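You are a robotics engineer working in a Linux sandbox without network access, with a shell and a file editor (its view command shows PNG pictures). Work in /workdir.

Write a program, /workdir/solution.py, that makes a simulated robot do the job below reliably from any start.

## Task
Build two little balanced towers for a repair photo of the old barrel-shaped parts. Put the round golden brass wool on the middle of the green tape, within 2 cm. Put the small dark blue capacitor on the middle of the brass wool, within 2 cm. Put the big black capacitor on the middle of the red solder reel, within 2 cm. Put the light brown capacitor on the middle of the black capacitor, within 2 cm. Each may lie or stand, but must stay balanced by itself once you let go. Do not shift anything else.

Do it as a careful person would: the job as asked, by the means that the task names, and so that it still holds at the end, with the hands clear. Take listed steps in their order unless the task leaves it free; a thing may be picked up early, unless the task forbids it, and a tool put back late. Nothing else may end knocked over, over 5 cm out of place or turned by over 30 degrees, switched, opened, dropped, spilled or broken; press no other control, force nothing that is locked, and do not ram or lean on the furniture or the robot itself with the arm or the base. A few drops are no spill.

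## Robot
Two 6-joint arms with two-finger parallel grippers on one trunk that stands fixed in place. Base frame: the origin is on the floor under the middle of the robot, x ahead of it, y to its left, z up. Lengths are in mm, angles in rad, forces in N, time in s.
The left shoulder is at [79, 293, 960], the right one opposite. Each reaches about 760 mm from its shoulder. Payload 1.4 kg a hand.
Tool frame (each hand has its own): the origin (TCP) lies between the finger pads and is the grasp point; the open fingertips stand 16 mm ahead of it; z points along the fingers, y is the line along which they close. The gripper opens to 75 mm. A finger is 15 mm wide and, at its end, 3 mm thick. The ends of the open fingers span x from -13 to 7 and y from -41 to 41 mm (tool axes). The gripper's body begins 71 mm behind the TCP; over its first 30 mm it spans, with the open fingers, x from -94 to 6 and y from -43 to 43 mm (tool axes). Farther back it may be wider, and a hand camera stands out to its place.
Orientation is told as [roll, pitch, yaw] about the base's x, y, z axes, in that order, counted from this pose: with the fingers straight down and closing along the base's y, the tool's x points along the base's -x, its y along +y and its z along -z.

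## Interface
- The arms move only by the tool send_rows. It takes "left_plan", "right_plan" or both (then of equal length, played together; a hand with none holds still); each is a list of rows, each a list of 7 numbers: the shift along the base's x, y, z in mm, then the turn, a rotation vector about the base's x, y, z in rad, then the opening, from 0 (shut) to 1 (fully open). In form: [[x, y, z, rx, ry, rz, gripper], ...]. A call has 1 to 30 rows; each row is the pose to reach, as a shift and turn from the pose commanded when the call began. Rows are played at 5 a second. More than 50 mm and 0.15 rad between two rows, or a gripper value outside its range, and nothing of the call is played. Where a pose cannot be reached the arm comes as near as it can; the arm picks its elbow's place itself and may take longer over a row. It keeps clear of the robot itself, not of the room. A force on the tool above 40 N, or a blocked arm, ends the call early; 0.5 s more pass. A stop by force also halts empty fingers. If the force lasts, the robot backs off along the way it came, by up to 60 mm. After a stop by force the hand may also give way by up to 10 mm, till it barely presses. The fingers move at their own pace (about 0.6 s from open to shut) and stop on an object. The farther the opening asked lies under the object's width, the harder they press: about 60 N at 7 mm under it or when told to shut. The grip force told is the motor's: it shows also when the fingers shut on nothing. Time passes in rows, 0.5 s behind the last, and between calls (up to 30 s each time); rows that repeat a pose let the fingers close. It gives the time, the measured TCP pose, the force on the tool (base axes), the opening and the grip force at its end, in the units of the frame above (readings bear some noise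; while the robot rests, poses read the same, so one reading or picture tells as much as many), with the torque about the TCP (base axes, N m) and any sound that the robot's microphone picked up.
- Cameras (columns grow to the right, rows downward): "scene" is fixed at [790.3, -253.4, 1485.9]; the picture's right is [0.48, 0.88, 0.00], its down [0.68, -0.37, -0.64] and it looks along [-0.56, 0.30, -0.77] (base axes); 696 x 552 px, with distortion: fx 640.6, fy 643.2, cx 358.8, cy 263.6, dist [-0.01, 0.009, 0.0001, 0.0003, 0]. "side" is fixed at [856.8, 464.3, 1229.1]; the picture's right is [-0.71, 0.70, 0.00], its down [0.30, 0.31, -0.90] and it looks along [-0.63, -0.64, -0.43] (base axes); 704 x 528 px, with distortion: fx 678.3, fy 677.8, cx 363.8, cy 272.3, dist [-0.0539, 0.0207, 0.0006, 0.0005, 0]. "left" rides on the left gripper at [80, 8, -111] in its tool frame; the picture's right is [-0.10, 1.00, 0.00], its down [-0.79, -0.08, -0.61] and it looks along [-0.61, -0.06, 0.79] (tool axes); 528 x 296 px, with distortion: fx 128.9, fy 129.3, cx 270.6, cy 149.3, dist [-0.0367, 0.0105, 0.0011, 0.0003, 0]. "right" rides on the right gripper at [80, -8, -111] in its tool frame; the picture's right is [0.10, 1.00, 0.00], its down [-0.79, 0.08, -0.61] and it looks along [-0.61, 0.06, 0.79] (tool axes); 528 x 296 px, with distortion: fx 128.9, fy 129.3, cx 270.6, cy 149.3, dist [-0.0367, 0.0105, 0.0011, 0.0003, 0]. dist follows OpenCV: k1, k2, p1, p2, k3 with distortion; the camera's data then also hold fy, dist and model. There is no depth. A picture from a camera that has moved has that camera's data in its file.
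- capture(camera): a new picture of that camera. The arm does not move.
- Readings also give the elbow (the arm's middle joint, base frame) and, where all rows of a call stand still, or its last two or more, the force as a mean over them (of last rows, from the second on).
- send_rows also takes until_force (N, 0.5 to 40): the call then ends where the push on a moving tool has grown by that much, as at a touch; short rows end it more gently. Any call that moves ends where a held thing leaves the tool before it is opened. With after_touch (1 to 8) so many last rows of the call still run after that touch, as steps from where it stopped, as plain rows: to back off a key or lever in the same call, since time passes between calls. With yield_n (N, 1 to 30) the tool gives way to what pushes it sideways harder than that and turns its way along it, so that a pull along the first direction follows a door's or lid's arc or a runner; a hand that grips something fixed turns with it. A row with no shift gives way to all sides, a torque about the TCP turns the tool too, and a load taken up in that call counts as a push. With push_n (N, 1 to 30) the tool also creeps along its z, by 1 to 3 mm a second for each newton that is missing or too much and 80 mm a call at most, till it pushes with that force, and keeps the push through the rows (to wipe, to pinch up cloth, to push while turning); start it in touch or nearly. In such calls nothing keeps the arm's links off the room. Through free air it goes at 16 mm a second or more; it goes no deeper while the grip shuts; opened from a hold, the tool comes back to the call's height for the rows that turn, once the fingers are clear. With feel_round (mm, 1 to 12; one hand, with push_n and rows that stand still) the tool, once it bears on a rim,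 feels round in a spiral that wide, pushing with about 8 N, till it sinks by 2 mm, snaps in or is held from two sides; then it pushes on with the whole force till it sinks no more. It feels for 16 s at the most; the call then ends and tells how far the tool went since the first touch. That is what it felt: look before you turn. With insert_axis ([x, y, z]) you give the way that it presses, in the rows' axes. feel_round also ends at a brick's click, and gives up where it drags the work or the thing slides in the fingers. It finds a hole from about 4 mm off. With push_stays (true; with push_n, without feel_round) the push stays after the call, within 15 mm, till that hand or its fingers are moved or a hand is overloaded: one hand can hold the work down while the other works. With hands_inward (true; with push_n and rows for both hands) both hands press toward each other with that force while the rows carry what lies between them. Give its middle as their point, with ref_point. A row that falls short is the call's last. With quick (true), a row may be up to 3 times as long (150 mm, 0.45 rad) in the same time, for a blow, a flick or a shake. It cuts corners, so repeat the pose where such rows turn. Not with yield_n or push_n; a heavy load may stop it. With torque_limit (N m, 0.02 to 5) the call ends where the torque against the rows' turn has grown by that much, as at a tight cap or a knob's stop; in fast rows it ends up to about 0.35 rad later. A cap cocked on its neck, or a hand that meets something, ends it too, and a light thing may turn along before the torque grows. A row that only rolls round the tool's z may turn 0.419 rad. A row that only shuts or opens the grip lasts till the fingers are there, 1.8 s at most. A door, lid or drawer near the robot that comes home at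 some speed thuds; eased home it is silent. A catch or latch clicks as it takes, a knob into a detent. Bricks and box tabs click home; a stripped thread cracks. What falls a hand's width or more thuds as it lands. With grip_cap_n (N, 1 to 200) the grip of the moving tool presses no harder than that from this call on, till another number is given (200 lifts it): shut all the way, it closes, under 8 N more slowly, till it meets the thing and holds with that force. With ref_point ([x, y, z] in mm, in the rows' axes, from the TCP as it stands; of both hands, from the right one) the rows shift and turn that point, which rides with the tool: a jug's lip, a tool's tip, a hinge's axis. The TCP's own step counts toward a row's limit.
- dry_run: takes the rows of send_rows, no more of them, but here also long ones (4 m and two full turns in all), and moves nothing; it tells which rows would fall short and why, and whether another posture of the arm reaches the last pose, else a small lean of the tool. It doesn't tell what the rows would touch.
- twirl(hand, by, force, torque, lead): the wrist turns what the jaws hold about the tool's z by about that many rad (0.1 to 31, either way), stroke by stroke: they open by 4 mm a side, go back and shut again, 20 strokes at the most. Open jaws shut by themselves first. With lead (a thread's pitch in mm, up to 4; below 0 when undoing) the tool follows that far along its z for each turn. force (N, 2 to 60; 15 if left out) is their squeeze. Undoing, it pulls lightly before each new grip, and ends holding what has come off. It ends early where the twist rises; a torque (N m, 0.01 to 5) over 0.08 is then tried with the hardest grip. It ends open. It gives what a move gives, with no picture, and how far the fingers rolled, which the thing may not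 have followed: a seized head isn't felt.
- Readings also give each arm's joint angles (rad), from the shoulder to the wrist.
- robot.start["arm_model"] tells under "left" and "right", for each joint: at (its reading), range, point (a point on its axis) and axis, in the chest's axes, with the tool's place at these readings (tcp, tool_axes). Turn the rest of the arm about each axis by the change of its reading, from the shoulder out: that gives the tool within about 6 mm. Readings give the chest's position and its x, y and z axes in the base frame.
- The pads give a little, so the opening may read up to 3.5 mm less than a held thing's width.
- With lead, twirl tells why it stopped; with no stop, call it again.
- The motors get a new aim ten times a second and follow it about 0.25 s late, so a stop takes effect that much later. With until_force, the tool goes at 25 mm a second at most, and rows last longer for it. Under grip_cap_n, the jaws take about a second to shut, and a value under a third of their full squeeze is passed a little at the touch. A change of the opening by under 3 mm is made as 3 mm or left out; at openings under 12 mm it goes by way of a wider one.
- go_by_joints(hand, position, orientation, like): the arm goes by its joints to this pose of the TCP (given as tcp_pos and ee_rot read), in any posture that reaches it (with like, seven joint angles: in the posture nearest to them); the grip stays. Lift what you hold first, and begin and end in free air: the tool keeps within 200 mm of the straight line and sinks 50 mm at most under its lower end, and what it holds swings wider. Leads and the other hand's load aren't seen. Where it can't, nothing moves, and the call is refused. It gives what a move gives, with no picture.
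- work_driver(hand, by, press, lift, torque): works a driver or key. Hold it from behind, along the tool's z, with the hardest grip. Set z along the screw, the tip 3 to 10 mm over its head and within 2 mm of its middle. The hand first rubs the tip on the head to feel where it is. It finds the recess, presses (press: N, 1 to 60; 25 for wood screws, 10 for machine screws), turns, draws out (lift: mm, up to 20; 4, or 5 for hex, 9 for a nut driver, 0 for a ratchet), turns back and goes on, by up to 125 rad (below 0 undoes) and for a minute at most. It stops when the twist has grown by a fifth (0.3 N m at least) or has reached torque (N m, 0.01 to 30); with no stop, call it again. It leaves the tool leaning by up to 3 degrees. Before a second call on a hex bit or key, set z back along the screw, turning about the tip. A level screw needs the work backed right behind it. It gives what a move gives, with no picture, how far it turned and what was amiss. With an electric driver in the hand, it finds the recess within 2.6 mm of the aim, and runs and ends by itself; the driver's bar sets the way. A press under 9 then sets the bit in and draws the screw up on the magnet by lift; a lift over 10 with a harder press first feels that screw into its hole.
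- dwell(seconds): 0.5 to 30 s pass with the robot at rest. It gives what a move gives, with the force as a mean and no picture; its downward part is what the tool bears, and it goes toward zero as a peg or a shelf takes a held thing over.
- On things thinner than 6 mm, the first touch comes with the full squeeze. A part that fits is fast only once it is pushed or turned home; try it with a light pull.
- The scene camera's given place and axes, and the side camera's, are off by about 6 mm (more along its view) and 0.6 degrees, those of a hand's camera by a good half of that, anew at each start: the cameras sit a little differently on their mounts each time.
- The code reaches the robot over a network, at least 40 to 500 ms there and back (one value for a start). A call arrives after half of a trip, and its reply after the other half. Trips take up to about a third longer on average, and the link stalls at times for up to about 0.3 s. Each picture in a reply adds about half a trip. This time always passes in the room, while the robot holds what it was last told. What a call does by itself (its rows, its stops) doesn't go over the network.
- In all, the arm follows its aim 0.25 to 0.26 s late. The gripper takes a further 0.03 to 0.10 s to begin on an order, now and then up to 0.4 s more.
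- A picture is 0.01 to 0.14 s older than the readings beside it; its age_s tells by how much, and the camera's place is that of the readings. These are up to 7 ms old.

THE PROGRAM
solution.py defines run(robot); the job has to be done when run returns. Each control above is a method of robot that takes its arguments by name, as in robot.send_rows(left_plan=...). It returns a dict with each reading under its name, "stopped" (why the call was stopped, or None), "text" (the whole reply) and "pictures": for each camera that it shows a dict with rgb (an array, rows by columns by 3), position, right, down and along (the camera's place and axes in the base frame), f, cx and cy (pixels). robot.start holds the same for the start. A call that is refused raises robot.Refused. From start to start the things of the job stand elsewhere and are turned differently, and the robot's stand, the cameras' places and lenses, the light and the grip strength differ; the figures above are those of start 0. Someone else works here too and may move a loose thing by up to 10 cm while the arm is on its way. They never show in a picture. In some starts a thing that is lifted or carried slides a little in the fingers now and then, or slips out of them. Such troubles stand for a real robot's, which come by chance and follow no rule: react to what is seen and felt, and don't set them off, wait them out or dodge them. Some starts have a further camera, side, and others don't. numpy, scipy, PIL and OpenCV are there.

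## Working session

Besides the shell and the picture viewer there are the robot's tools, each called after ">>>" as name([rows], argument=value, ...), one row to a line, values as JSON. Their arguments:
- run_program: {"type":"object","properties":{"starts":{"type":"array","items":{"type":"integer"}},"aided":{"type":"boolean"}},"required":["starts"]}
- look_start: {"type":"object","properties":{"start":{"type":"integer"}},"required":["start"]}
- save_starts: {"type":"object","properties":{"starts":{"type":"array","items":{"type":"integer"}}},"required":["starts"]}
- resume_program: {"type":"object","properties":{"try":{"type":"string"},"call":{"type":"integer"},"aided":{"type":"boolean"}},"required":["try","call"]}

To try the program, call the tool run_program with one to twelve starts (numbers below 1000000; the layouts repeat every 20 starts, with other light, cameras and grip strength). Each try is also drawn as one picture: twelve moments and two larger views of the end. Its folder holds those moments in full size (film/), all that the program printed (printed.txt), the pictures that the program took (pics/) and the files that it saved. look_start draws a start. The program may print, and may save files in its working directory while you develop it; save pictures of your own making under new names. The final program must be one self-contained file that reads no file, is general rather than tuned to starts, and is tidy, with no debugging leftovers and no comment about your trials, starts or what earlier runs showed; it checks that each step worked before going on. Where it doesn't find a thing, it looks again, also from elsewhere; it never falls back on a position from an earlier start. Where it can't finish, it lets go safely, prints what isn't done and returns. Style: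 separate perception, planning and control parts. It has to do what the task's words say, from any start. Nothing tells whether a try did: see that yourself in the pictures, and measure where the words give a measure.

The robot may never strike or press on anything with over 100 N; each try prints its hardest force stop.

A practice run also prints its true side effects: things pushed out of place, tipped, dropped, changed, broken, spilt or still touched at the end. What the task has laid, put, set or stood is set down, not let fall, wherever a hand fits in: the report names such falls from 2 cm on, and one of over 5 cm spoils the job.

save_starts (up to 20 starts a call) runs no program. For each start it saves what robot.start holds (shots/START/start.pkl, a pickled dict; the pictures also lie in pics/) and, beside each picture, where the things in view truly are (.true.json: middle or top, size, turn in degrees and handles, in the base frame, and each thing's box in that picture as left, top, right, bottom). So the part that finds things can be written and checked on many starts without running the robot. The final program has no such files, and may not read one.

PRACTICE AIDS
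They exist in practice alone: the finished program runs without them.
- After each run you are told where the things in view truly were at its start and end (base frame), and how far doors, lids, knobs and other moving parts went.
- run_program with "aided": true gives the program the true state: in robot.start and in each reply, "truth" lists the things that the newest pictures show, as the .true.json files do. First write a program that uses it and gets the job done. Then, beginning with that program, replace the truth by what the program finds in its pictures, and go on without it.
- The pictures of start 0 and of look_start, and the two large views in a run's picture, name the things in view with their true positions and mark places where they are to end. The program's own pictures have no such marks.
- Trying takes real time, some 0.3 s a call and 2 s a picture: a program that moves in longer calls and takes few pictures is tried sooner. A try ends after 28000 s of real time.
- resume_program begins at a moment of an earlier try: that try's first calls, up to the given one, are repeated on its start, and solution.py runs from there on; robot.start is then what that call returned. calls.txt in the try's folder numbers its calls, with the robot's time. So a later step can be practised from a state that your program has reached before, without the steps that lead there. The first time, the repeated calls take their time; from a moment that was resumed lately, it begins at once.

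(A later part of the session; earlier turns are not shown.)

```bash
cd /workdir && cat src/a_*.py src/b_*.py
```

```text
"""Build two towers: tape, brass wool, blue capacitor; reel, black capacitor, brown capacitor.

Lengths are in mm and angles in rad. The parts are: geometry, perception, planning, control.
"""
from collections import namedtuple
from itertools import product

import cv2
import numpy as np
from scipy.linalg import block_diag
from scipy.ndimage import map_coordinates
from scipy.optimize import minimize
from scipy.spatial.transform import Rotation as Rot

# ======================================================================================
# Geometry: poses, the things of the job and the gripper
# ======================================================================================

UP = np.array([0.0, 0.0, 1.0])
FINGERS_DOWN = np.diag([-1.0, 1.0, -1.0])
HANDS = ("left", "right")
STEPS = (("wool", "tape"), ("blue", "wool"), ("black", "reel"), ("brown", "black"))


def wrap(angle, period=2 * np.pi):
    return (angle + period / 2) % period - period / 2


def turn(axis, angle):
    return Rot.from_rotvec(np.multiply.outer(angle, axis)).as_matrix()


def spin(rotvec):
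    return Rot.from_rotvec(rotvec).as_matrix()


def rotvec(matrix):
    return Rot.from_matrix(matrix).as_rotvec()


def lying(yaw, roll=0.0):
    """Axes of a capacitor on its side: z along the barrel, the stripe on top at roll 0."""
    return Rot.from_euler("ZXY", [yaw, roll, np.pi / 2]).as_matrix()


def yaw_of(pose):
    return np.arctan2(pose.R[1, 2], pose.R[0, 2])


def roll_of(pose):
    return np.arctan2(pose.R[2, 1], -pose.R[2, 0])


def tool_axes(heading, lean, bank=0.0):
    """Tool axes with the fingers leaning toward the heading; at bank 0 the closing line is level."""
    angles = np.stack(np.broadcast_arrays(heading, bank, np.negative(lean)), -1)
    return Rot.from_euler("ZXY", angles).as_matrix() @ FINGERS_DOWN


def tool_angles(axes):
    heading, bank, pitch = Rot.from_matrix(axes @ FINGERS_DOWN).as_euler("ZXY")
    return np.array([heading, -pitch, bank])


class Pose(namedtuple("Pose", "p R")):
    """A place and three axes (the columns of R). A change of pose is a shift and a rotation vector."""

    def __matmul__(self, other):
        return Pose(self.p + self.R @ other.p, self.R @ other.R)

    def inverse(self):
        return Pose(-self.p @ self.R, self.R.T)

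    def apply(self, points):
        return self.p + np.asarray(points) @ self.R.T

    def shifted(self, shift):
        return Pose(self.p + shift, self.R)

    def backed(self, distance):
        return Pose(self.p - distance * self.R[..., 2], self.R)

    def nudged(self, change):
        return Pose(self.p + change[:3], spin(change[3:]) @ self.R)

    def minus(self, other):
        return np.concatenate([self.p - other.p, rotvec(self.R @ other.R.T)])


# A thing is a few cylinders along its own z. The colours serve only to find it.
Part = namedtuple("Part", "radius low high wall top ring_colour hole ring stripe offset",
                  defaults=(None, None, 0.0, 0.0, 0.0, 0.0))
Kind = namedtuple("Kind", "title parts below above radius length roughness grain", defaults=(0.0,))
Body = namedtuple("Body", "name pose")
MAT, WHITE, SHADE = (68, 66, 72), (235, 235, 235), (60, 45, 38)


def capacitor(title, radius, length, stripe, lead_gap, colour, dome=()):
    end = length / 2
    body = Part(radius, -end, end, colour, colour, (95, 95, 100), ring=0.78 * radius, stripe=stripe)
    leads = [Part(0.55, -end - 3.5, 0.0, (170, 170, 170), offset=s * lead_gap / 2) for s in (-1, 1)]
    return Kind(title, (body, *leads, *dome), radius, radius, radius, length, 1.7)


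KINDS = {
    "tape": Kind("green tape", (
        Part(31.1, -9.5, 9.5, (50, 135, 60), (125, 210, 130), (240, 230, 205), 16.8, 20.2),), 9.5, 9.5, 31.0, 0.0, 1.0),
    "reel": Kind("red reel", (
        Part(28.0, -14.0, -11.5, (185, 45, 50)),
        Part(24.0, -14.0, 11.0, (165, 140, 140), hole=8.0),
        Part(28.0, 11.0, 13.5, (200, 50, 55), (240, 95, 100), hole=8.0)), 14.0, 14.0, 28.0, 0.0, 1.0),
    "wool": Kind("brass wool", (
        Part(21.0, -12.0, 4.0, (90, 65, 35), (125, 95, 55)),
        Part(18.0, 0.0, 12.0, (150, 115, 60))), 12.0, 17.0, 23.0, 0.0, 4.0, 2.0),
    "brown": capacitor("light brown capacitor", 9.0, 28.0, 2.5, 7.5, (220, 190, 140),
                       [Part(6.0, 0.0, 16.5, (150, 140, 140))]),
    "black": capacitor("big black capacitor", 11.0, 33.6, 3.0, 9.5, (62, 62, 62)),
    "blue": capacitor("dark blue capacitor", 8.0, 24.6, 2.4, 7.0, (55, 58, 92)),
}

# The left gripper in its tool frame, fully open; the right one is its mirror image.
OPEN_WIDTH, FINGERTIP = 75.0, 16.0
LEFT_MOUNT = Pose(np.array([80.35, 7.9, -110.9]), Rot.from_euler("xyz", [-37.75, 0, 95.6], True).as_matrix())
# Its straight edges: the finger they ride on (0: the body), then both ends.
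GRIPPER_EDGES = np.array([
    (-1, 5.2, -41.8, 10.0, 5.0, -45.0, -5.7), (-1, 4.8, -46.4, -9.7, 5.1, -62.6, -50.8),
    (-1, 5.5, -37.6, 4.7, 10.8, -37.4, -54.6), (-1, -8.1, -37.2, 13.8, -47.5, -37.5, -42.2),
    (-1, 6.2, -61.1, -60.5, 6.3, -43.1, -60.5), (-1, -0.1, -45.2, -57.9, -20.7, -45.4, -58.1),
    (-1, -1.3, -66.8, -58.1, -51.1, -67.5, -58.0), (1, 1.1, 36.6, 13.5, -34.5, 37.5, -31.8),
    (1, 7.4, 37.6, 0.1, 15.8, 37.4, -61.0), (1, 4.9, 46.5, -10.0, 4.8, 60.8, -44.3),
    (1, 6.0, 61.0, -48.5, 5.8, 61.5, -61.8), (1, 5.7, 28.2, -63.0, 6.8, 58.6, -61.5),
    (1, 5.9, 34.0, -67.6, 6.1, 60.6, -68.1), (1, -6.8, 69.1, -63.8, -45.8, 69.4, -63.8),
    (0, 3.8, -23.4, -78.8, 3.9, 23.4, -78.9), (0, 2.0, -18.4, -83.5, 2.0, -9.4, -83.5),
    (0, 2.1, 17.0, -83.5, 2.1, 26.3, -83.8), (0, 2.0, -17.9, -88.3, 2.0, -8.9, -88.4),
    (0, 2.0, -1.0, -88.4, 2.1, 9.4, -88.4), (0, 2.1, 17.0, -88.3, 2.0, 25.4, -88.4),
    (0, -35.9, -26.6, -86.5, -36.0, -26.1, -98.7), (0, -36.0, 27.6, -87.7, -36.1, 27.0, -99.3),
    (0, -10.1, -33.4, -87.1, -51.5, -33.9, -86.9), (0, -9.3, 35.8, -86.8, -55.6, 34.8, -87.2),
])
# Balls that cover the shut hand: the finger they ride on, centre and radius.
HULL = np.array([(side, x, side * y, z, radius) for side in (-1, 1) for x, y, z, radius in (
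    (-2, 0, 11, 5), (-7, 0, -3, 9), (-12, 2, -24, 14), (-20, 6, -50, 22), (-22, 12, -72, 26))] + [
    (0, -25, 0, -100, 45), (0, -72, -25, -80, 24), (0, -72, 25, -80, 24), (0, -60, 0, -170, 50),
    (0, 0, 0, -170, 45), (0, 45, 0, -112, 16), (0, 88, 0, -116, 22)], float)


def hull(tool, width):
    """Centres of the hand's balls, for one tool pose or many."""
    centres = HULL[:, 1:4] + np.outer(HULL[:, 0], [0, width / 2, 0])
    return tool.p[..., None, :] + centres @ np.swapaxes(tool.R, -1, -2)


class Kinematics:
    """Closed-form inverse kinematics of one arm, from the robot's own arm model."""

    JOINTS = [0, 1, 3, 4, 5, 6]

    def __init__(self, model, chest):
        self.at, self.limits, self.axes = (np.array(model[key], float)[self.JOINTS] for key in ("at", "range", "axis"))
        self.axes /= np.linalg.norm(self.axes, axis=1, keepdims=True)
        self.points = np.array(model["point"])[self.JOINTS] + chest
        self.base = self.points[0]
        self.tool = Rot.from_matrix(np.array(model["tool_axes"]).T).as_matrix()
        side, swing, roll = self.axes[1], self.axes[4], self.axes[5]
        wrist = self.points[5] + roll * ((self.points[4] - self.points[5]) @ roll)
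        self.wrist_in_tool = (wrist - model["tcp"] - chest) @ self.tool
        ahead = np.cross(side, UP)
        self.pan = np.arctan2(ahead[1], ahead[0])
        chain = np.vstack([self.points[1:4], wrist]) - self.base
        chain = chain @ ahead + 1j * chain[:, 2]
        self.shoulder, self.links = chain[0], np.diff(chain)
        self.wrist_frame = np.column_stack([side, swing, np.cross(side, swing)])
        self.roll_sign = np.sign(roll @ self.wrist_frame[:, 2])
        self.swing_offset = np.arcsin(self.roll_sign * roll @ side)

    def azimuth(self, point):
        return np.arctan2(point[..., 1] - self.base[1], point[..., 0] - self.base[0])

    def solve(self, tool):
        """Joint angles for one tool pose or many, and the reach left over (below 0: too far)."""
        wrist = tool.p + tool.R @ self.wrist_in_tool
        pan = wrap(self.azimuth(wrist) - self.pan)
        rest = turn(UP, -pan) @ tool.R @ self.tool.T @ turn(self.axes[4], self.swing_offset)
        rest = self.wrist_frame.T @ rest @ self.wrist_frame
        pitch = np.arctan2(-rest[..., 1, 2], rest[..., 2, 2])
        swing = np.arcsin(np.clip(rest[..., 0, 2], -1, 1)) - self.swing_offset
        roll = np.arctan2(-rest[..., 0, 1], rest[..., 0, 0]) * self.roll_sign
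        x, y, z = np.moveaxis(wrist - self.base, -1, 0)
        span = np.hypot(x, y) + 1j * z - self.links[2] * np.exp(-1j * pitch) - self.shoulder
        upper, fore, distance = abs(self.links[0]), abs(self.links[1]), abs(span)
        lift = np.arccos(np.clip((upper ** 2 + distance ** 2 - fore ** 2) / (2 * upper * distance), -1, 1))
        bend = np.arccos(np.clip((distance ** 2 - upper ** 2 - fore ** 2) / (2 * upper * fore), -1, 1))
        first = np.angle(self.links[0]) - np.angle(span) - lift
        second = bend - np.angle(self.links[0] / self.links[1])
        angles = self.at + np.stack([pan * self.axes[0, 2], first, second, pitch - first - second, swing, roll], -1)
        angles[..., 5] = wrap(angles[..., 5])
        return angles, upper + fore - distance

    def slopes(self, tool):
        """How far each joint (rows) turns for a small shift or turn of the tool."""
        steps = np.repeat([0.1, 0.001], 3)
        moved = np.array([self.solve(tool.nudged(step))[0] for step in np.diag(steps)])
        return wrap(moved - self.solve(tool)[0]).T / steps

    def skeleton(self, tool):
        """Shoulder, elbow, the forearm's end and the wrist."""
        angles, points = self.solve(tool)[0] - self.at, self.points[1:4].copy()
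        for joint in (2, 1, 0):
            pivot = self.points[joint]
            points[joint:] = pivot + (points[joint:] - pivot) @ turn(self.axes[joint], angles[joint]).T
        return np.vstack([points, tool.apply(self.wrist_in_tool)])
from a_head import *
# ======================================================================================
# Perception: pictures, and matching the things' shapes to them
# ======================================================================================

SECTORS = 8
INNER, STRIPE, BOTTOM, RING, TOP, LABELS = range(SECTORS, SECTORS + 6)
SUBPIXELS = np.array([[i + 0.5, 3 * i % 7 + 0.5] for i in range(7)]) / 7 - 0.5
Fit = namedtuple("Fit", "pose amounts covariance score noise")


class View:
    """A picture, its lens, the camera's pose (axes: right, down, along) and what hides parts of it."""

    def __init__(self, camera, picture):
        self.camera = camera
        self.rgb = np.asarray(picture["rgb"], np.float32)
        axes = np.column_stack([picture[key] for key in ("right", "down", "along")])
        self.pose = Pose(np.array(picture["position"], float), Rot.from_matrix(axes).as_matrix())
        self.f = picture["f"]
        self.lens = np.array([[self.f, 0, picture["cx"]], [0, picture.get("fy", self.f), picture["cy"]], [0, 0, 1]])
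        self.dist = np.array(picture.get("dist", np.zeros(5)), float)
        self.size = np.array(self.rgb.shape[1::-1])
        self.hidden = np.zeros(self.rgb.shape[:2], np.uint8)

    def project(self, points, pose=None):
        pose = pose or self.pose
        local = (np.reshape(points, (-1, 3)) - pose.p) @ pose.R
        flat = np.clip(local[:, :2] / np.maximum(local[:, 2:], 1.0), -3, 3)
        flat = np.column_stack([flat, np.ones(len(flat))])
        return cv2.projectPoints(flat, np.zeros(3), np.zeros(3), self.lens, self.dist)[0][:, 0]

    def rays(self, pixels):
        flat = cv2.undistortPoints(np.reshape(pixels, (-1, 1, 2)).astype(np.float32), self.lens, self.dist)[:, 0]
        return np.column_stack([flat, np.ones(len(flat))]) @ self.pose.R.T

    def on_level(self, pixels, height):
        rays = self.rays(pixels)
        return self.pose.p + rays * (height - self.pose.p[2]) / np.minimum(rays[:, 2:], -1e-3)

    def pixel_size(self, point):
        return max((point - self.pose.p) @ self.pose.R[:, 2], 1.0) / self.f

    def box(self, body):
        angles = np.arange(12) * np.pi / 6
        circle = np.column_stack([np.cos(angles), np.sin(angles), np.zeros(12)])
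        rims = [part.radius * circle + end * UP for part in KINDS[body.name].parts for end in (part.low, part.high)]
        pixels = self.project(body.pose.apply(np.vstack(rims)))
        return pixels.min(0), pixels.max(0)

    def shows(self, body):
        low, high = self.box(body)
        return (self.pixel_size(body.pose.p) * self.f > 45 and np.max(high - low) < 150
                and np.all(low > -0.2 * (high - low)) and np.all(high < self.size + 0.2 * (high - low)))

    def hide_gripper(self, tool, width):
        """Mark what a hand camera's own gripper hides."""
        pad = [(7, -1, 19), (-9, -1, 18), (-64, -1, -32), (-30, 0, -62), (15, 0, -62)]
        back = [(7, 0, 19), (7, 5, 19), (7, 10, -8), (7, 26, -46), (7, 28, -62), (7, 28, -70), (-50, 34, -66),
                (-20, 4, -62), (13, 0, -62)]
        faces = [(np.array(face) + [0, width / 2, 0]) * [1, side, 1] for face in (pad, back) for side in (-1, 1)]
        faces.append([(7, -44, -61), (7, 44, -61), (7, 44, -88), (-20, 34, -170), (-20, -34, -170), (7, -44, -88)])
        for face in faces:
            cv2.fillPoly(self.hidden, [np.round(self.project(tool.apply(face)) * 4).astype(np.int32)], 1, shift=2)

    def arm_mask(self, kinematics, tool, width):
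        """What an arm that does not carry this camera hides."""
        joints, mask = kinematics.skeleton(tool), np.zeros_like(self.hidden)
        links = np.linspace(joints[:-1], joints[1:], 10).reshape(-1, 3)
        for centre, radius in zip([*hull(tool, width), *links], [*HULL[:, 4] + 10] + [48] * len(links)):
            if (centre - self.pose.p) @ self.pose.R[:, 2] > radius:
                pixel = np.round(self.project(centre)[0]).astype(int)
                cv2.circle(mask, pixel.tolist(), int(radius / self.pixel_size(centre)), 1, -1)
        return mask


def cast(body, eye, rays):
    """Depth and surface label where each ray meets a body. Wall labels run on smoothly round it."""
    origin = ((eye - body.pose.p) @ body.pose.R).astype(np.float32)
    direction = body.pose.R.T.astype(np.float32) @ rays
    depth = np.full(rays.shape[1], np.inf, np.float32)
    label = np.zeros_like(depth)
    level = np.maximum(direction[0] ** 2 + direction[1] ** 2, 1e-9)
    for index, part in enumerate(KINDS[body.name].parts):
        ox, oy = origin[0], origin[1] - part.offset
        middle = -(ox * direction[0] + oy * direction[1]) / level
        miss = (ox * ox + oy * oy) / level - middle * middle
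        hit = np.flatnonzero(miss * level < part.radius ** 2)
        (dx, dy, dz), middle, miss, scale = direction[:, hit], middle[hit], miss[hit], level[hit]
        half = np.sqrt(np.maximum(part.radius ** 2 / scale - miss, 0))
        ends = (np.array([[part.low], [part.high]], np.float32) - origin[2]) / np.where(dz == 0, 1e-9, dz)
        t = np.maximum(ends.min(0), middle - half)
        on_end = t > middle - half
        radius = np.hypot(ox + t * dx, oy + t * dy)
        inside = on_end & (radius < part.hole)
        t = np.where(inside, middle + np.sqrt(np.maximum(part.hole ** 2 / scale - miss, 0)), t)
        x, y = ox + t * dx, oy + t * dy
        surface = np.minimum(np.arctan2(y, -x) * (SECTORS / 2 / np.pi) % SECTORS, SECTORS - 1e-3)
        surface[(x < 0) & (np.abs(y) < part.stripe)] = STRIPE
        surface = np.where(on_end, np.where(dz > 0, BOTTOM, np.where(radius < part.ring, RING, TOP)), surface)
        surface[inside] = INNER
        front = (t > 0) & (t < np.minimum(ends.max(0), middle + half)) & (t < depth[hit])
        depth[hit[front]], label[hit[front]] = t[front], surface[front] + index * LABELS
    return depth, label


def palette(name):
    return np.array([colour for part in KINDS[name].parts for colour in [part.wall] * SECTORS + [
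        SHADE, WHITE, 0.6 * np.array(part.wall), part.ring_colour or part.wall, part.top or part.wall]], np.float32)


class Patch:
    """The pixels round one body, in which it can be drawn among its neighbours."""

    def __init__(self, view, body, others, margin=5):
        low, high = view.box(body)
        self.view, self.name = view, body.name
        self.low = np.clip(np.floor(low - margin), 0, view.size - 2).astype(int)
        self.high = np.clip(np.ceil(high + margin + 1), self.low + 2, view.size).astype(int)
        window = np.s_[self.low[1]:self.high[1], self.low[0]:self.high[0]]
        self.shape = tuple(self.high - self.low)[::-1]
        self.pixels = np.mgrid[window].reshape(2, -1)[::-1].T
        self.image, self.open = view.rgb[window].reshape(-1, 3), view.hidden[window].ravel() == 0
        self.rays = view.rays(self.pixels[:, None] + SUBPIXELS).T.astype(np.float32, order="C")
        self.depth = np.full(self.rays.shape[1], np.inf, np.float32)
        self.label = np.zeros_like(self.depth)
        self.colours = palette(body.name)
        self.own = len(self.colours)
        for other in others:
            low, high = view.box(other)
            if other.name != body.name and np.all(low < self.high) and np.all(high > self.low):
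                depth, label = cast(other, view.pose.p, self.rays)
                self.label = np.where(depth < self.depth, label + len(self.colours), self.label)
                self.depth = np.minimum(depth, self.depth)
                self.colours = np.vstack([self.colours, palette(other.name)])

    def coverage(self, pose):
        """Share of each pixel (rows) that each surface (columns) takes, with the body at this pose or absent."""
        depth, label = self.depth, self.label
        if pose is not None:
            depth, label = cast(Body(self.name, pose), self.view.pose.p, self.rays)
            depth, label = np.minimum(depth, self.depth), np.where(depth < self.depth, label, self.label)
        hit = np.flatnonzero(np.isfinite(depth))
        first = label[hit].astype(int)
        share = label[hit] - first
        second = np.where(first % LABELS == SECTORS - 1, first + 1 - SECTORS, first + (share > 0))
        row, cells = hit // len(SUBPIXELS) * len(self.colours), len(self.pixels) * len(self.colours)
        total = np.bincount(row + first, 1 - share, cells) + np.bincount(row + second, share, cells)
        return total.reshape(len(self.pixels), -1).astype(np.float32) / len(SUBPIXELS)

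    def soften(self, layers, blur):
        layers = np.ascontiguousarray(layers, np.float32).reshape(*self.shape, -1)
        return cv2.GaussianBlur(layers, (0, 0), blur).reshape(len(self.pixels), -1)

    def widen(self, shares, margin):
        disc = cv2.getStructuringElement(cv2.MORPH_ELLIPSE, (2 * margin + 1,) * 2)
        return cv2.dilate((shares.sum(1) > 0.2).astype(np.uint8).reshape(self.shape), disc).ravel() > 0

    def template(self, pose):
        return self.soften(MAT + self.coverage(pose) @ (self.colours - np.float32(MAT)), 0.8)

    def score(self, pose, region):
        """How well the body accounts for what its neighbours leave unexplained in a region."""
        blur = max(KINDS[self.name].grain / self.view.pixel_size(pose.p), 0.1)
        without = self.soften(self.coverage(None), np.hypot(0.8, blur))
        without = np.column_stack([without, np.ones(len(without))])[region]
        both = self.soften(np.hstack([self.template(pose), self.image]), blur)[region]
        both = both - without @ np.linalg.solve(without.T @ without + 0.01 * np.eye(without.shape[1]), without.T @ both)
        shared, power = (both[:, :3] * both[:, 3:]).sum(), (both[:, :3] ** 2).sum() + 1
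        return likeness(shared / np.sqrt(power * (both[:, 3:] ** 2).sum() + 1), shared / power)


def likeness(correlation, gain):
    """A correlation, marked down where the contrast is far from the expected one."""
    return correlation * np.clip(np.minimum(gain / 0.35, 2.2 / np.maximum(gain, 1e-3)), 0, 1)


def share_in_sight(view, body, others):
    """How much of a body neither its neighbours nor the robot should hide."""
    if not view.shows(body):
        return 0.0
    patch = Patch(view, body, others, margin=0)
    whole = np.isfinite(cast(body, view.pose.p, patch.rays)[0]).sum() / len(SUBPIXELS)
    return patch.coverage(body.pose)[patch.open, :patch.own].sum() / (whole + 1)


def match(view, body, reach, others):
    """Likeness of the picture to the body for each shift of up to reach pixels."""
    patch = Patch(view, body, others, margin=3)
    (x0, y0), (x1, y1) = patch.low, patch.high + 2 * reach
    image = cv2.copyMakeBorder(view.rgb, *[reach] * 4, cv2.BORDER_CONSTANT, value=MAT)[y0:y1, x0:x1]
    template = patch.template(body.pose).reshape(*patch.shape, 3)
    template -= template.mean((0, 1))
    gain = cv2.matchTemplate(image, template, cv2.TM_CCOEFF) / ((template ** 2).sum() + 1)
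    return likeness(cv2.matchTemplate(image, template, cv2.TM_CCOEFF_NORMED), gain)


def fit(view, body, moves, prior, others, start=None):
    """Refine a body's pose along the given moves (rows), all its surface colours and the blur being free.

    prior is the covariance of the moves' amounts. The amounts and covariance given back are what
    the picture alone tells.
    """
    def posed(values):
        return body.pose.nudged(values @ moves)

    def design(values, softness):
        cover = patch.soften(patch.coverage(posed(values))[:, used], softness)
        return np.hstack([cover, (1 - cover.sum(1, keepdims=True)) * ramp])

    amounts, blur = np.zeros(len(moves)) if start is None else start, 0.7
    sight_line = (body.pose.p - view.pose.p) / np.linalg.norm(body.pose.p - view.pose.p)
    sweep = np.linalg.norm(np.cross(moves[:, :3], sight_line), axis=1) + 0.1 * np.linalg.norm(moves[:, :3], axis=1)
    steps = 0.5 / (sweep / view.pixel_size(body.pose.p) + 14 * np.linalg.norm(moves[:, 3:], axis=1))
    stiffness = block_diag(np.linalg.inv(prior / np.outer(steps, steps)), 0.15)
    for count in range(9):
        if count in (0, 2):
            patch = Patch(view, Body(body.name, posed(amounts)), others)
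            coverage = patch.coverage(posed(amounts))
            region, used, trust = patch.widen(coverage[:, :patch.own], 3) & patch.open, coverage.sum(0) > 0.3, 1.0
            ramp = (patch.pixels - patch.pixels.mean(0)) / np.ptp(patch.pixels, axis=0)
            ramp = np.column_stack([np.ones(len(ramp)), ramp, ramp ** 2, ramp.prod(1)])
            if region.sum() < 25 or not used.any():
                return None
        weight = (region * trust)[:, None]
        basis = design(amounts, blur)
        solve = np.linalg.solve(basis.T @ (basis * weight) + 0.02 * np.eye(basis.shape[1]), (basis * weight).T)
        target = patch.image - np.average(patch.image, 0, weight[:, 0])
        colours = solve @ target
        residual = target - basis @ colours
        noise = residual.T @ (residual * weight) / weight.sum()
        whiten = np.linalg.cholesky(np.linalg.inv(noise + (0.1 * np.trace(noise) + 4) * np.eye(3)))
        slopes = [(design(amounts + step, blur) - design(amounts - step, blur)) / 2 for step in np.diag(steps)]
        slopes = [slope @ colours for slope in slopes + [design(amounts, blur + 0.1) - basis]]
        slopes = np.array([((slope - basis @ (solve @ slope)) @ whiten * np.sqrt(weight / 4)).ravel()
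                           for slope in slopes])
        information, state = slopes @ slopes.T, np.append(amounts / steps, 10 * (blur - 0.7))
        pull = slopes @ (residual @ whiten * np.sqrt(weight / 4)).ravel()
        change = np.linalg.solve(information + stiffness + 0.02 * np.eye(len(state)), pull - stiffness @ state)
        change /= max(1.0, np.abs(change[:-1]).max() / 3)
        amounts, blur = amounts + change[:-1] * steps, np.clip(blur + 0.1 * change[-1], 0.4, 1.6)
        trust = 1 / (1 + ((residual @ whiten) ** 2).sum(1) / 9)
        if count > 1 and np.abs(change[:-1]).max() < 0.15:
            break
    covariance = np.linalg.inv(information + np.diag([1e-3] * len(moves) + [0.15]))
    alone = (state + change + covariance @ stiffness @ (state + change))[:-1] * steps
    return Fit(posed(amounts), alone, covariance[:-1, :-1] * np.outer(steps, steps),
               patch.score(posed(amounts), region), np.sqrt(np.mean(residual[region] ** 2)))


def compare(view, bodies, others):
    """What each of several poses of one body leaves unexplained in the same pixels."""
    patch = Patch(view, bodies[0], others, margin=int(14 / view.pixel_size(bodies[0].pose.p)) + 3)
    coverages = [patch.coverage(body.pose) for body in bodies]
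    region = patch.widen(sum(coverages)[:, :patch.own], 2) & patch.open
    misfits = []
    for coverage in coverages:
        cover = patch.soften(coverage, 0.8)
        ground = (1 - cover.sum(1, keepdims=True)) * (patch.pixels - patch.pixels.mean(0)) / 20
        basis = np.column_stack([cover, ground, np.ones(len(cover))])[region]
        colours = np.linalg.solve(basis.T @ basis + 0.2 * np.eye(basis.shape[1]), basis.T @ patch.image[region])
        misfits.append(np.sum((patch.image[region] - basis @ colours) ** 2))
    return np.array(misfits)


def gripper_mirror(hand):
    return np.diag([1.0, 1.0 if hand == "left" else -1.0, 1.0])


def nominal_mount(hand):
    mirror = gripper_mirror(hand)
    return Pose(mirror @ LEFT_MOUNT.p, mirror @ LEFT_MOUNT.R @ np.diag([mirror[1, 1], 1, 1]))


def fit_mount(hand, shots):
    """Where the hand camera truly sits, from the gripper's edges in some (view, opening) pairs."""
    mirror, nominal = gripper_mirror(hand), nominal_mount(hand)
    along = np.linspace(0, 1, 12)[:, None]
    prepared = []
    for view, width in shots:
        grey = cv2.GaussianBlur(np.log(view.rgb.mean(2) + 15), (0, 0), 0.7)
        points = GRIPPER_EDGES[:, None, 1:4] * (1 - along) + GRIPPER_EDGES[:, None, 4:] * along
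        points[..., 1] += GRIPPER_EDGES[:, :1] * (width - OPEN_WIDTH) / 2
        prepared.append((view, points @ mirror, [cv2.Sobel(grey, cv2.CV_32F, *order) / 8 for order in ((1, 0), (0, 1))]))

    def cost(change):
        mount, total = nominal.nudged(change), 0.0
        for view, points, gradients in prepared:
            pixels = view.project(points, mount).reshape(len(points), -1, 2)
            run = pixels[:, -1] - pixels[:, 0]
            length = np.linalg.norm(run, axis=1, keepdims=True)
            gx, gy = (map_coordinates(g, [pixels[..., 1], pixels[..., 0]], order=1) for g in gradients)
            contrast = np.abs(np.clip((gx * run[:, 1:] - gy * run[:, :1]) / length, -0.15, 0.15).mean(1))
            total += np.sqrt((contrast + 0.003) * length[:, 0]).sum()
        return 0.05 * ((change / ([2.5] * 3 + [0.004] * 3)) ** 2).sum() - total

    grid = [np.append(nominal.R @ shift, np.zeros(3)) for shift in product(range(-9, 10), range(-9, 10), range(-6, 7, 3))]
    simplex = np.vstack([np.zeros(6), np.diag([1.0] * 3 + [0.004] * 3)])
    fits = [minimize(cost, guess, method="Nelder-Mead", options={"initial_simplex": guess + simplex, "xatol": 0.03, "fatol": 0.002})
            for guess in sorted(grid, key=cost)[:3]]
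    return nominal.nudged(min(fits, key=lambda result: result.fun).x)
```

```bash
cd /workdir && cat src/c_*.py src/d_*.py
```

```text
from b_see import *
# ======================================================================================
# Perception: searching for a thing
# ======================================================================================

# Only first guesses: the height of the bench is measured, and the hand cameras look beyond the area.
BENCH = 780.0
WORK_AREA = ((280.0, 680.0), (-375.0, 375.0))
FACET = np.pi / 4
LEVEL_MOVES = np.eye(6)[[0, 1, 5]]
# A thing against the mat, as logarithms: its tint (red and blue over green), the leeway of that and
# how much brighter it is at most. Then how many times steeper than the mat's grain its outline is.
LOOKS = {"tape": ((-0.35, -0.35), 0.5, 2.0, 3.5), "reel": ((0.5, 0.0), 0.7, 2.0, 4.0),
         "wool": ((0.17, -0.42), 0.18, 1.0, 2.5), "brown": ((0.11, -0.25), 0.18, 2.0, 5.5),
         "black": ((0.02, -0.03), 0.13, 0.15, 2.6), "blue": ((-0.02, 0.16), 0.17, 0.25, 2.6)}
ENOUGH = 0.72
Spot = namedtuple("Spot", "x y level reach support")
Find = namedtuple("Find", "quality body support")


def resting(name, x, y, level, yaw=0.0, roll=0.0):
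    kind = KINDS[name]
    return Body(name, Pose(np.array([x, y, level + kind.below]), lying(yaw, roll) if kind.length else np.eye(3)))


def tiles(area, pitch, level):
    xs, ys = (np.linspace(low + pitch / 2, high - pitch / 2, int(np.ceil((high - low) / pitch))) for low, high in area)
    return [Spot(x, y, level, 0.7 * pitch, None) for x in xs for y in ys]


def overlaps(body, others):
    kind = KINDS[body.name]
    for other in others:
        offset, theirs = body.pose.p - other.pose.p, KINDS[other.name]
        if (np.linalg.norm(offset[:2]) < kind.radius + theirs.radius - 4
                and 5 - kind.above - theirs.below < offset[2] < kind.below + theirs.above - 5):
            return True
    return False


def peaks(view, name, spots, others, rolls):
    """Rough places near the spots where the picture is like the thing."""
    found = []
    turns = list(product(np.arange(10) * np.pi / 10, rolls)) if KINDS[name].length else [(0.0, 0.0)]
    for spot, (yaw, roll) in product(spots, turns):
        body = resting(name, *spot[:3], yaw, roll)
        if not view.shows(body):
            continue
        reach = int(min(spot.reach / view.pixel_size(body.pose.p) + 2, 90))
        scores = match(view, body, reach, others if spot.support else ())
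        for _ in range(3):
            _, score, _, peak = cv2.minMaxLoc(scores)
            cv2.circle(scores, peak, 10, 0, -1)
            pixel = view.project(body.pose.p)[0] + peak - reach
            moved = Body(name, Pose(view.on_level(pixel, body.pose.p[2])[0], body.pose.R))
            column, row = np.clip(pixel, 0, view.size - 1).astype(int)
            if (score > 0.25 and np.abs(moved.pose.p - body.pose.p).max() < spot.reach
                    and not view.hidden[row, column] and not overlaps(moved, others)):
                found.append(Find(score, moved, spot.support))
    return found


def quality(view, body, others):
    """From 0 to 1: has the picture this thing's pattern, size, colour and a closed outline here?"""
    sight_line = body.pose.p - view.pose.p
    moves = np.vstack([LEVEL_MOVES, np.append(sight_line, np.zeros(3))])
    sized = fit(view, body, moves, np.diag([6, 6, 0.3, 0.15]) ** 2, others)
    if sized is None or not view.shows(body):
        return 0.0
    size_error = np.log(np.linalg.norm(sized.pose.p - view.pose.p) / np.linalg.norm(sight_line))
    margin = int(8 / view.pixel_size(body.pose.p)) + 2
    patch = Patch(view, body, others, margin=margin)
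    coverage = patch.coverage(body.pose)
    own = coverage[:, :patch.own]
    inside = patch.soften(own.sum(1), 0.8)[:, 0]
    near = patch.widen(own, margin) & patch.open
    core = near & (inside > 0.8) & (patch.soften(own[:, STRIPE], 0.8)[:, 0] < 0.2)
    around = near & ~patch.widen(own, 2)
    mat = around & ~patch.widen(coverage, 2)
    rim = near & (np.abs(inside - 0.5) < 0.3)
    if min(core.sum(), around.sum(), rim.sum()) < 5:
        return 0.0
    shade, (tint, leeway, brightest, sharpness) = np.log(patch.image + 8), LOOKS[body.name]
    errors = [size_error / 0.09]
    if mat.sum() > 20:
        dim = patch.image.max(1) <= max(235, np.percentile(patch.image[core].max(1), 25))
        red, green, blue = (shade[core & dim] - np.median(shade[mat], 0)).T
        errors += [*(np.median([red - green, blue - green], axis=1) - tint) / leeway,
                   max(np.median(green) - brightest, 0) / 0.25]
    slopes = np.linalg.norm(np.gradient(patch.soften(shade, 0.6).reshape(*patch.shape, 3), axis=(0, 1)), axis=(0, 3))
    outline = np.median(slopes.ravel()[rim]) / (np.median(slopes.ravel()[around]) + 1e-3)
    score = patch.score(body.pose, near)
    DEBUG.append((score, *(errors + [0] * 3)[:4], outline))
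    return score * np.exp(-0.5 * np.sum(np.square(errors))) * min(outline / sharpness, 1)
DEBUG = []


def reversed_body(body):
    return Body(body.name, Pose(body.pose.p, turn(UP, np.pi) @ body.pose.R @ turn(UP, -2 * roll_of(body.pose))))


def search(view, name, spots, others, rolls=(0.0,), suspicion=lambda body: 0.0):
    """All that could be the thing near the spots, the likeliest first. Suspicion lowers a find's quality."""
    tried, found = [], []
    guesses = sorted(peaks(view, name, spots, others, rolls), key=lambda find: suspicion(find.body) - find.quality)
    for _, body, support in guesses:
        if any(np.linalg.norm(body.pose.p - place) < 14 for place in tried):
            continue
        tried.append(body.pose.p)
        fits = [fit(view, option, LEVEL_MOVES, np.diag([6, 6, 0.3]) ** 2, others)
                for option in ([body, reversed_body(body)] if KINDS[name].length else [body])]
        if all(fits):
            body = Body(name, min(fits, key=lambda result: result.noise).pose)
            found.append(Find(quality(view, body, others) - suspicion(body), body, support))
        if len(tried) == 7 or any(find.quality > ENOUGH for find in found):
            break
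    return sorted(found, key=lambda find: -find.quality)
from c_find import *
# ======================================================================================
# Perception: keeping track of hands and things
# ======================================================================================

HAND_ERROR = np.repeat([5.0, 0.05], 3)
HAND_PLAY = np.repeat([0.4, 0.003], 3)
CAMERA_ERROR = np.array([4.0, 4.0, 7.0, 0.008, 0.008, 0.008])
LEAST_SCORE, LEAST_QUALITY = 0.35, 0.25
Sighting = namedtuple("Sighting", "body fit rows noise")


class World:
    """Poses of the bench, cameras, hands and things, with one joint covariance (a Kalman filter).

    The pose of a held thing is kept in the tool frame of the hand that holds it.
    """

    NAMES = ("bench", "scene", "side", *HANDS, *KINDS)

    def __init__(self, start):
        chest = np.array(start["chest position"])
        self.kinematics = {hand: Kinematics(start["arm_model"][hand], chest) for hand in HANDS}
        self.mounts = {hand: nominal_mount(hand) for hand in HANDS}
        self.covariance = np.zeros((6 * len(self.NAMES),) * 2)
        self.poses, self.readings, self.widths = {}, {}, {}
        self.supports, self.doubted, self.refuted = {}, set(), []
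        self.held = self.holder = self.held_lean = self.clutter = None
        self.reset("bench", Pose(BENCH * UP, np.eye(3)), [0, 0, 8, 0, 0, 0])
        for hand in HANDS:
            self.follow(hand, start)

    def block(self, name):
        first = 6 * self.NAMES.index(name)
        return slice(first, first + 6)

    def reset(self, name, pose, spread, axes=np.eye(3)):
        part, root = self.block(name), block_diag(axes, axes) * spread
        self.poses[name] = pose
        self.covariance[part] = self.covariance[:, part] = 0
        self.covariance[part, part] = root @ root.T

    def loosen(self, name, spread):
        self.covariance[self.block(name), self.block(name)] += np.diag(np.square(spread))

    def surprise(self, rows, innovation, noise):
        return innovation @ np.linalg.solve(rows @ self.covariance @ rows.T + noise, innovation)

    def update(self, rows, innovation, noise):
        total = rows @ self.covariance @ rows.T + noise * max(1.0, self.surprise(rows, innovation, noise) / 8)
        gain = np.linalg.solve(total, rows @ self.covariance).T
        self.covariance -= gain @ total @ gain.T
        for name, change in zip(self.NAMES, (gain @ innovation).reshape(-1, 6)):
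            if name in self.poses:
                self.poses[name] = self.poses[name].nudged(change)

    def follow(self, hand, reply):
        """Move a hand as its readings tell. What was learnt of their error fades with the way gone."""
        axes = Rot.from_euler("xyz", reply[f"{hand}_ee_rot"]).as_matrix() @ FINGERS_DOWN
        reading, part = Pose(np.array(reply[f"{hand}_tcp_pos"], float), axes), self.block(hand)
        if hand in self.readings:
            way, angle = np.linalg.norm(reading.minus(self.readings[hand]).reshape(2, 3), axis=1)
            kept = np.exp(-0.5 * np.repeat([way / 300 + angle / 2, way / 700 + angle / 2.2], 3) ** 2)
            self.poses[hand] = reading.nudged(kept * self.poses[hand].minus(self.readings[hand]))
            self.covariance[part] *= kept[:, None]
            self.covariance[:, part] *= kept
            self.loosen(hand, np.hypot(np.sqrt(1 - kept ** 2) * HAND_ERROR, HAND_PLAY))
        else:
            self.reset(hand, reading, HAND_ERROR)
        self.readings[hand], self.widths[hand] = reading, reply[f"{hand}_gripper_width"]

    # ---- where things are

    def knows(self, name):
        return name in self.supports and name not in self.doubted

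    def body(self, name):
        return Body(name, self.poses[self.holder] @ self.poses[name] if name == self.held else self.poses[name])

    def bodies(self, *left_out):
        return [self.body(name) for name in KINDS if (self.knows(name) or name == self.held) and name not in left_out]

    def tower(self, name):
        """A thing and all that lies under it."""
        return [name, *self.tower(self.supports.get(name))] if name else []

    def level(self, support):
        """Height of a thing's top, or of the bench."""
        return self.poses["bench"].p[2] + sum(KINDS[name].below + KINDS[name].above for name in self.tower(support))

    def rest(self, body, support, spread):
        """Take a body to lie level on a support (None: the bench); a capacitor lies on one of eight flats."""
        name, pose = body
        roll = FACET * np.round(roll_of(pose) / FACET)
        pose = resting(name, *pose.p[:2], self.level(support), yaw_of(pose), roll).pose
        self.reset(name, pose, [spread, spread, 100, 0.008, 0.008, spread / 25])
        self.supports[name] = support
        rows = np.zeros((1, len(self.covariance)))
        rows[0, [self.block(name).start + 2, self.block("bench").start + 2]] = 1, -1
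        self.update(rows, np.zeros(1), np.array([[0.3 ** 2]]))

    def take(self, hand, name):
        """The jaws have shut on a thing, which centres and squares it."""
        tool, pose = self.poses[hand], self.poses[name]
        heading, lean, _ = tool_angles(tool.R)
        askew = wrap(yaw_of(pose) - heading, np.pi / 2) if KINDS[name].length else 0.0
        axes = tool_axes(heading, lean).T @ turn(UP, -askew) @ pose.R
        self.held, self.holder, self.held_lean = name, hand, lean
        self.reset(name, Pose((pose.p - tool.p) @ tool.R * [1, 0, 1], axes), np.zeros(6))
        del self.supports[name]

    def let_go(self, support):
        """The held thing has left the hand. It counts as lying on the support once it is seen there."""
        body, self.held = self.body(self.held), None
        self.rest(body, support, 3.0)
        self.doubted.add(body.name)

    # ---- what pictures tell

    def camera(self, name):
        return self.poses[name] @ self.mounts[name] if name in HANDS else self.poses[name]

    def view(self, camera, picture):
        view = View(camera, picture)
        if camera not in self.poses:
            self.reset(camera, view.pose, CAMERA_ERROR, view.pose.R)
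        view.pose = self.camera(camera)
        for hand in HANDS:
            if hand == camera:
                view.hide_gripper(self.poses[hand], self.widths[hand])
            else:
                view.hidden |= view.arm_mask(self.kinematics[hand], self.poses[hand], self.widths[hand])
        return view

    def sight(self, view, name):
        """Fit a thing in a picture, within the doubt about it and about the camera."""
        body, kind, others = self.body(name), KINDS[name], self.bodies(name)
        rows = np.zeros((6, len(self.covariance)))
        rows[:, self.block(name)], rows[:, self.block(view.camera)] = np.eye(6), -np.eye(6)
        rows[:3, self.block(view.camera)][:, 3:] = np.cross(np.eye(3), body.pose.p - self.poses[view.camera].p)
        distance, pixel = np.linalg.norm(body.pose.p - view.pose.p), view.pixel_size(body.pose.p)
        along = (body.pose.p - view.pose.p) / distance
        across = np.cross(view.pose.R[:, 1], along)
        across /= np.linalg.norm(across)
        moves = block_diag([across, np.cross(along, across), along], body.pose.R.T)[:6 if kind.length else 5]
        rows = moves @ rows
        floor = np.array([0.18 * pixel] * 2 + [0.012 * distance] + [0.025] * 3)[:len(moves)]
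        prior = rows @ self.covariance @ rows.T + np.diag(floor ** 2)
        # Shadows falsify a thing's apparent size and turn more than its place.
        floor *= kind.roughness * np.repeat([1, 2.5], [2, len(moves) - 2])
        to_pixels = (view.project(body.pose.p + moves[:2, :3]) - view.project(body.pose.p)).T
        spread = to_pixels @ prior[:2, :2] @ to_pixels.T
        reach, start = int(min(3.2 * np.sqrt(np.linalg.eigvalsh(spread)[1]), 60)), None
        if reach > 3:
            shifts = np.mgrid[-reach:reach + 1, -reach:reach + 1].reshape(2, -1)[::-1].T
            scores = match(view, body, reach, others).ravel() - 0.015 * (shifts @ np.linalg.inv(spread) * shifts).sum(1)
            start = prior[:, :2] @ np.linalg.solve(to_pixels @ prior[:2, :2], shifts[scores.argmax()])
        result = fit(view, body, moves, prior, others, start)
        if result is None:
            return None
        sighting = Sighting(Body(name, result.pose), result, rows, result.covariance + np.diag(floor ** 2))
        surprise = self.surprise(rows, result.amounts, sighting.noise)
        TRACE(self, view, name, result, surprise)
        return sighting if result.score > LEAST_SCORE and surprise < 30 else None

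    def second_thoughts(self, view, name, first):
        """Allow that a thing was shifted, rolled or taken the wrong way round; gives the best sighting."""
        before, pose = (dict(self.poses), self.covariance.copy()), self.poses[name]
        options = [(first, before, 0.8)] if first else []
        turns = [turn(UP, FACET * count) for count in (0, -1, 1)] + [turn([1, 0, 0], np.pi)]
        for change in turns[:4 if KINDS[name].length else 1]:
            self.poses, self.covariance = dict(before[0]), before[1].copy()
            self.rest(Body(name, Pose(pose.p, pose.R @ change)), self.supports[name], 6.0)
            sighting = self.sight(view, name)
            if sighting and sighting.fit.score > LEAST_SCORE + 0.2:
                options.append((sighting, (self.poses, self.covariance), 0.9 if change is turns[0] else 1.0))
        best, (self.poses, self.covariance) = None, before
        if options:
            misfits = compare(view, [option[0].body for option in options], self.bodies(name))
            best, (self.poses, self.covariance), _ = options[np.argmin(misfits * [option[2] for option in options])]
        return best

    def accept(self, view, sighting):
        """Take a sighting in. Where a thing is seen, what bears it must be there too."""
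        self.update(sighting.rows, sighting.fit.amounts, sighting.noise)
        self.doubted -= set(self.tower(sighting.body.name))
        view.pose = self.camera(view.camera)

    def observe(self, view, wanted=(), thorough=()):
        """Take in a picture. Gives the things seen; a wanted one that should show and does not is doubted."""
        seen = set()
        for name in KINDS:
            if name not in self.supports:
                continue
            body = self.body(name)
            if (view.pixel_size(body.pose.p) > KINDS[name].radius / 3.5
                    or share_in_sight(view, body, self.bodies(name)) < 0.35):
                continue
            sighting = self.sight(view, name)
            if name in thorough or (name in wanted and not sighting):
                sighting = self.second_thoughts(view, name, sighting)
            if sighting:
                self.accept(view, sighting)
                seen.update(self.tower(name))
            elif name in wanted and name not in seen:
                self.doubted.add(name)
        return seen

    def recognises(self, view, name):
        """Check from close by that a thing is there, and that a capacitor is not a look-alike on the bench."""
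        if name in self.observe(view, [name], [name]):
            sure = self.supports[name] or not KINDS[name].length or self.refutations(self.body(name))
            if sure or quality(view, self.body(name), self.bodies(name)) > LEAST_QUALITY:
                return True
            self.clutter = None
        self.refuted.append(self.body(name))
        self.doubted.add(name)
        return False

    def refutations(self, body):
        return sum(name == body.name and np.linalg.norm(pose.p - body.pose.p) < 15 for name, pose in self.refuted)

    def recover(self, view, name):
        """Search a picture for a thing whose place is not known."""
        others, last = self.bodies(name), self.poses.get(name)
        spots = tiles(WORK_AREA, 50 if view.camera in HANDS else 125, self.level(None))
        spots = [spot for spot in spots if view.pixel_size(np.array(spot[:3])) < KINDS[name].radius / 4]
        spots += [Spot(*other.pose.p[:2], self.level(other.name), KINDS[other.name].radius, other.name)
                  for other in others if other.name != self.held and name not in self.tower(other.name)
                  and KINDS[other.name].radius > KINDS[name].radius and last]

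        def suspicion(body):
            way = np.linalg.norm(body.pose.p - last.p) if last else 0.0
            return np.interp(way, [110, 300], [0, 0.25]) + 0.3 * (self.refutations(body) + self.cluttered(body))

        finds = search(view, name, spots, others, FACET * np.array([0, -1, 1] if last else [0]), suspicion)
        if not finds or finds[0].quality < LEAST_QUALITY:
            return False
        self.rest(finds[0].body, finds[0].support, 30.0)
        self.doubted.add(name)
        sighting = self.sight(view, name)
        if sighting:
            self.accept(view, sighting)
        return self.knows(name)

    def map_clutter(self, view):
        """Note what else stands out from the mat in a fixed camera's picture."""
        mat = cv2.medianBlur(view.rgb.astype(np.uint8), 61)
        odd = np.log((cv2.GaussianBlur(view.rgb, (0, 0), 1) + 8) / (mat + 8.0)).max(2) > 0.45
        for body in self.bodies():
            low, high = np.maximum(np.array(view.box(body)) + [[-3], [4]], 0).astype(int)
            odd[low[1]:high[1], low[0]:high[0]] = False
        self.clutter = view, odd & (view.hidden == 0)

    def cluttered(self, body, margin=0.0):
        if self.clutter is None:
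            return False
        view, odd = self.clutter
        view.pose, grow = self.poses[view.camera], margin / view.pixel_size(body.pose.p)
        low, high = np.maximum(np.array(view.box(body)) + [[-grow], [grow + 1]], 0).astype(int)
        window = odd[low[1]:high[1], low[0]:high[0]]
        return window.sum() * view.pixel_size(body.pose.p) ** 2 > 60
def TRACE(*a): pass
```

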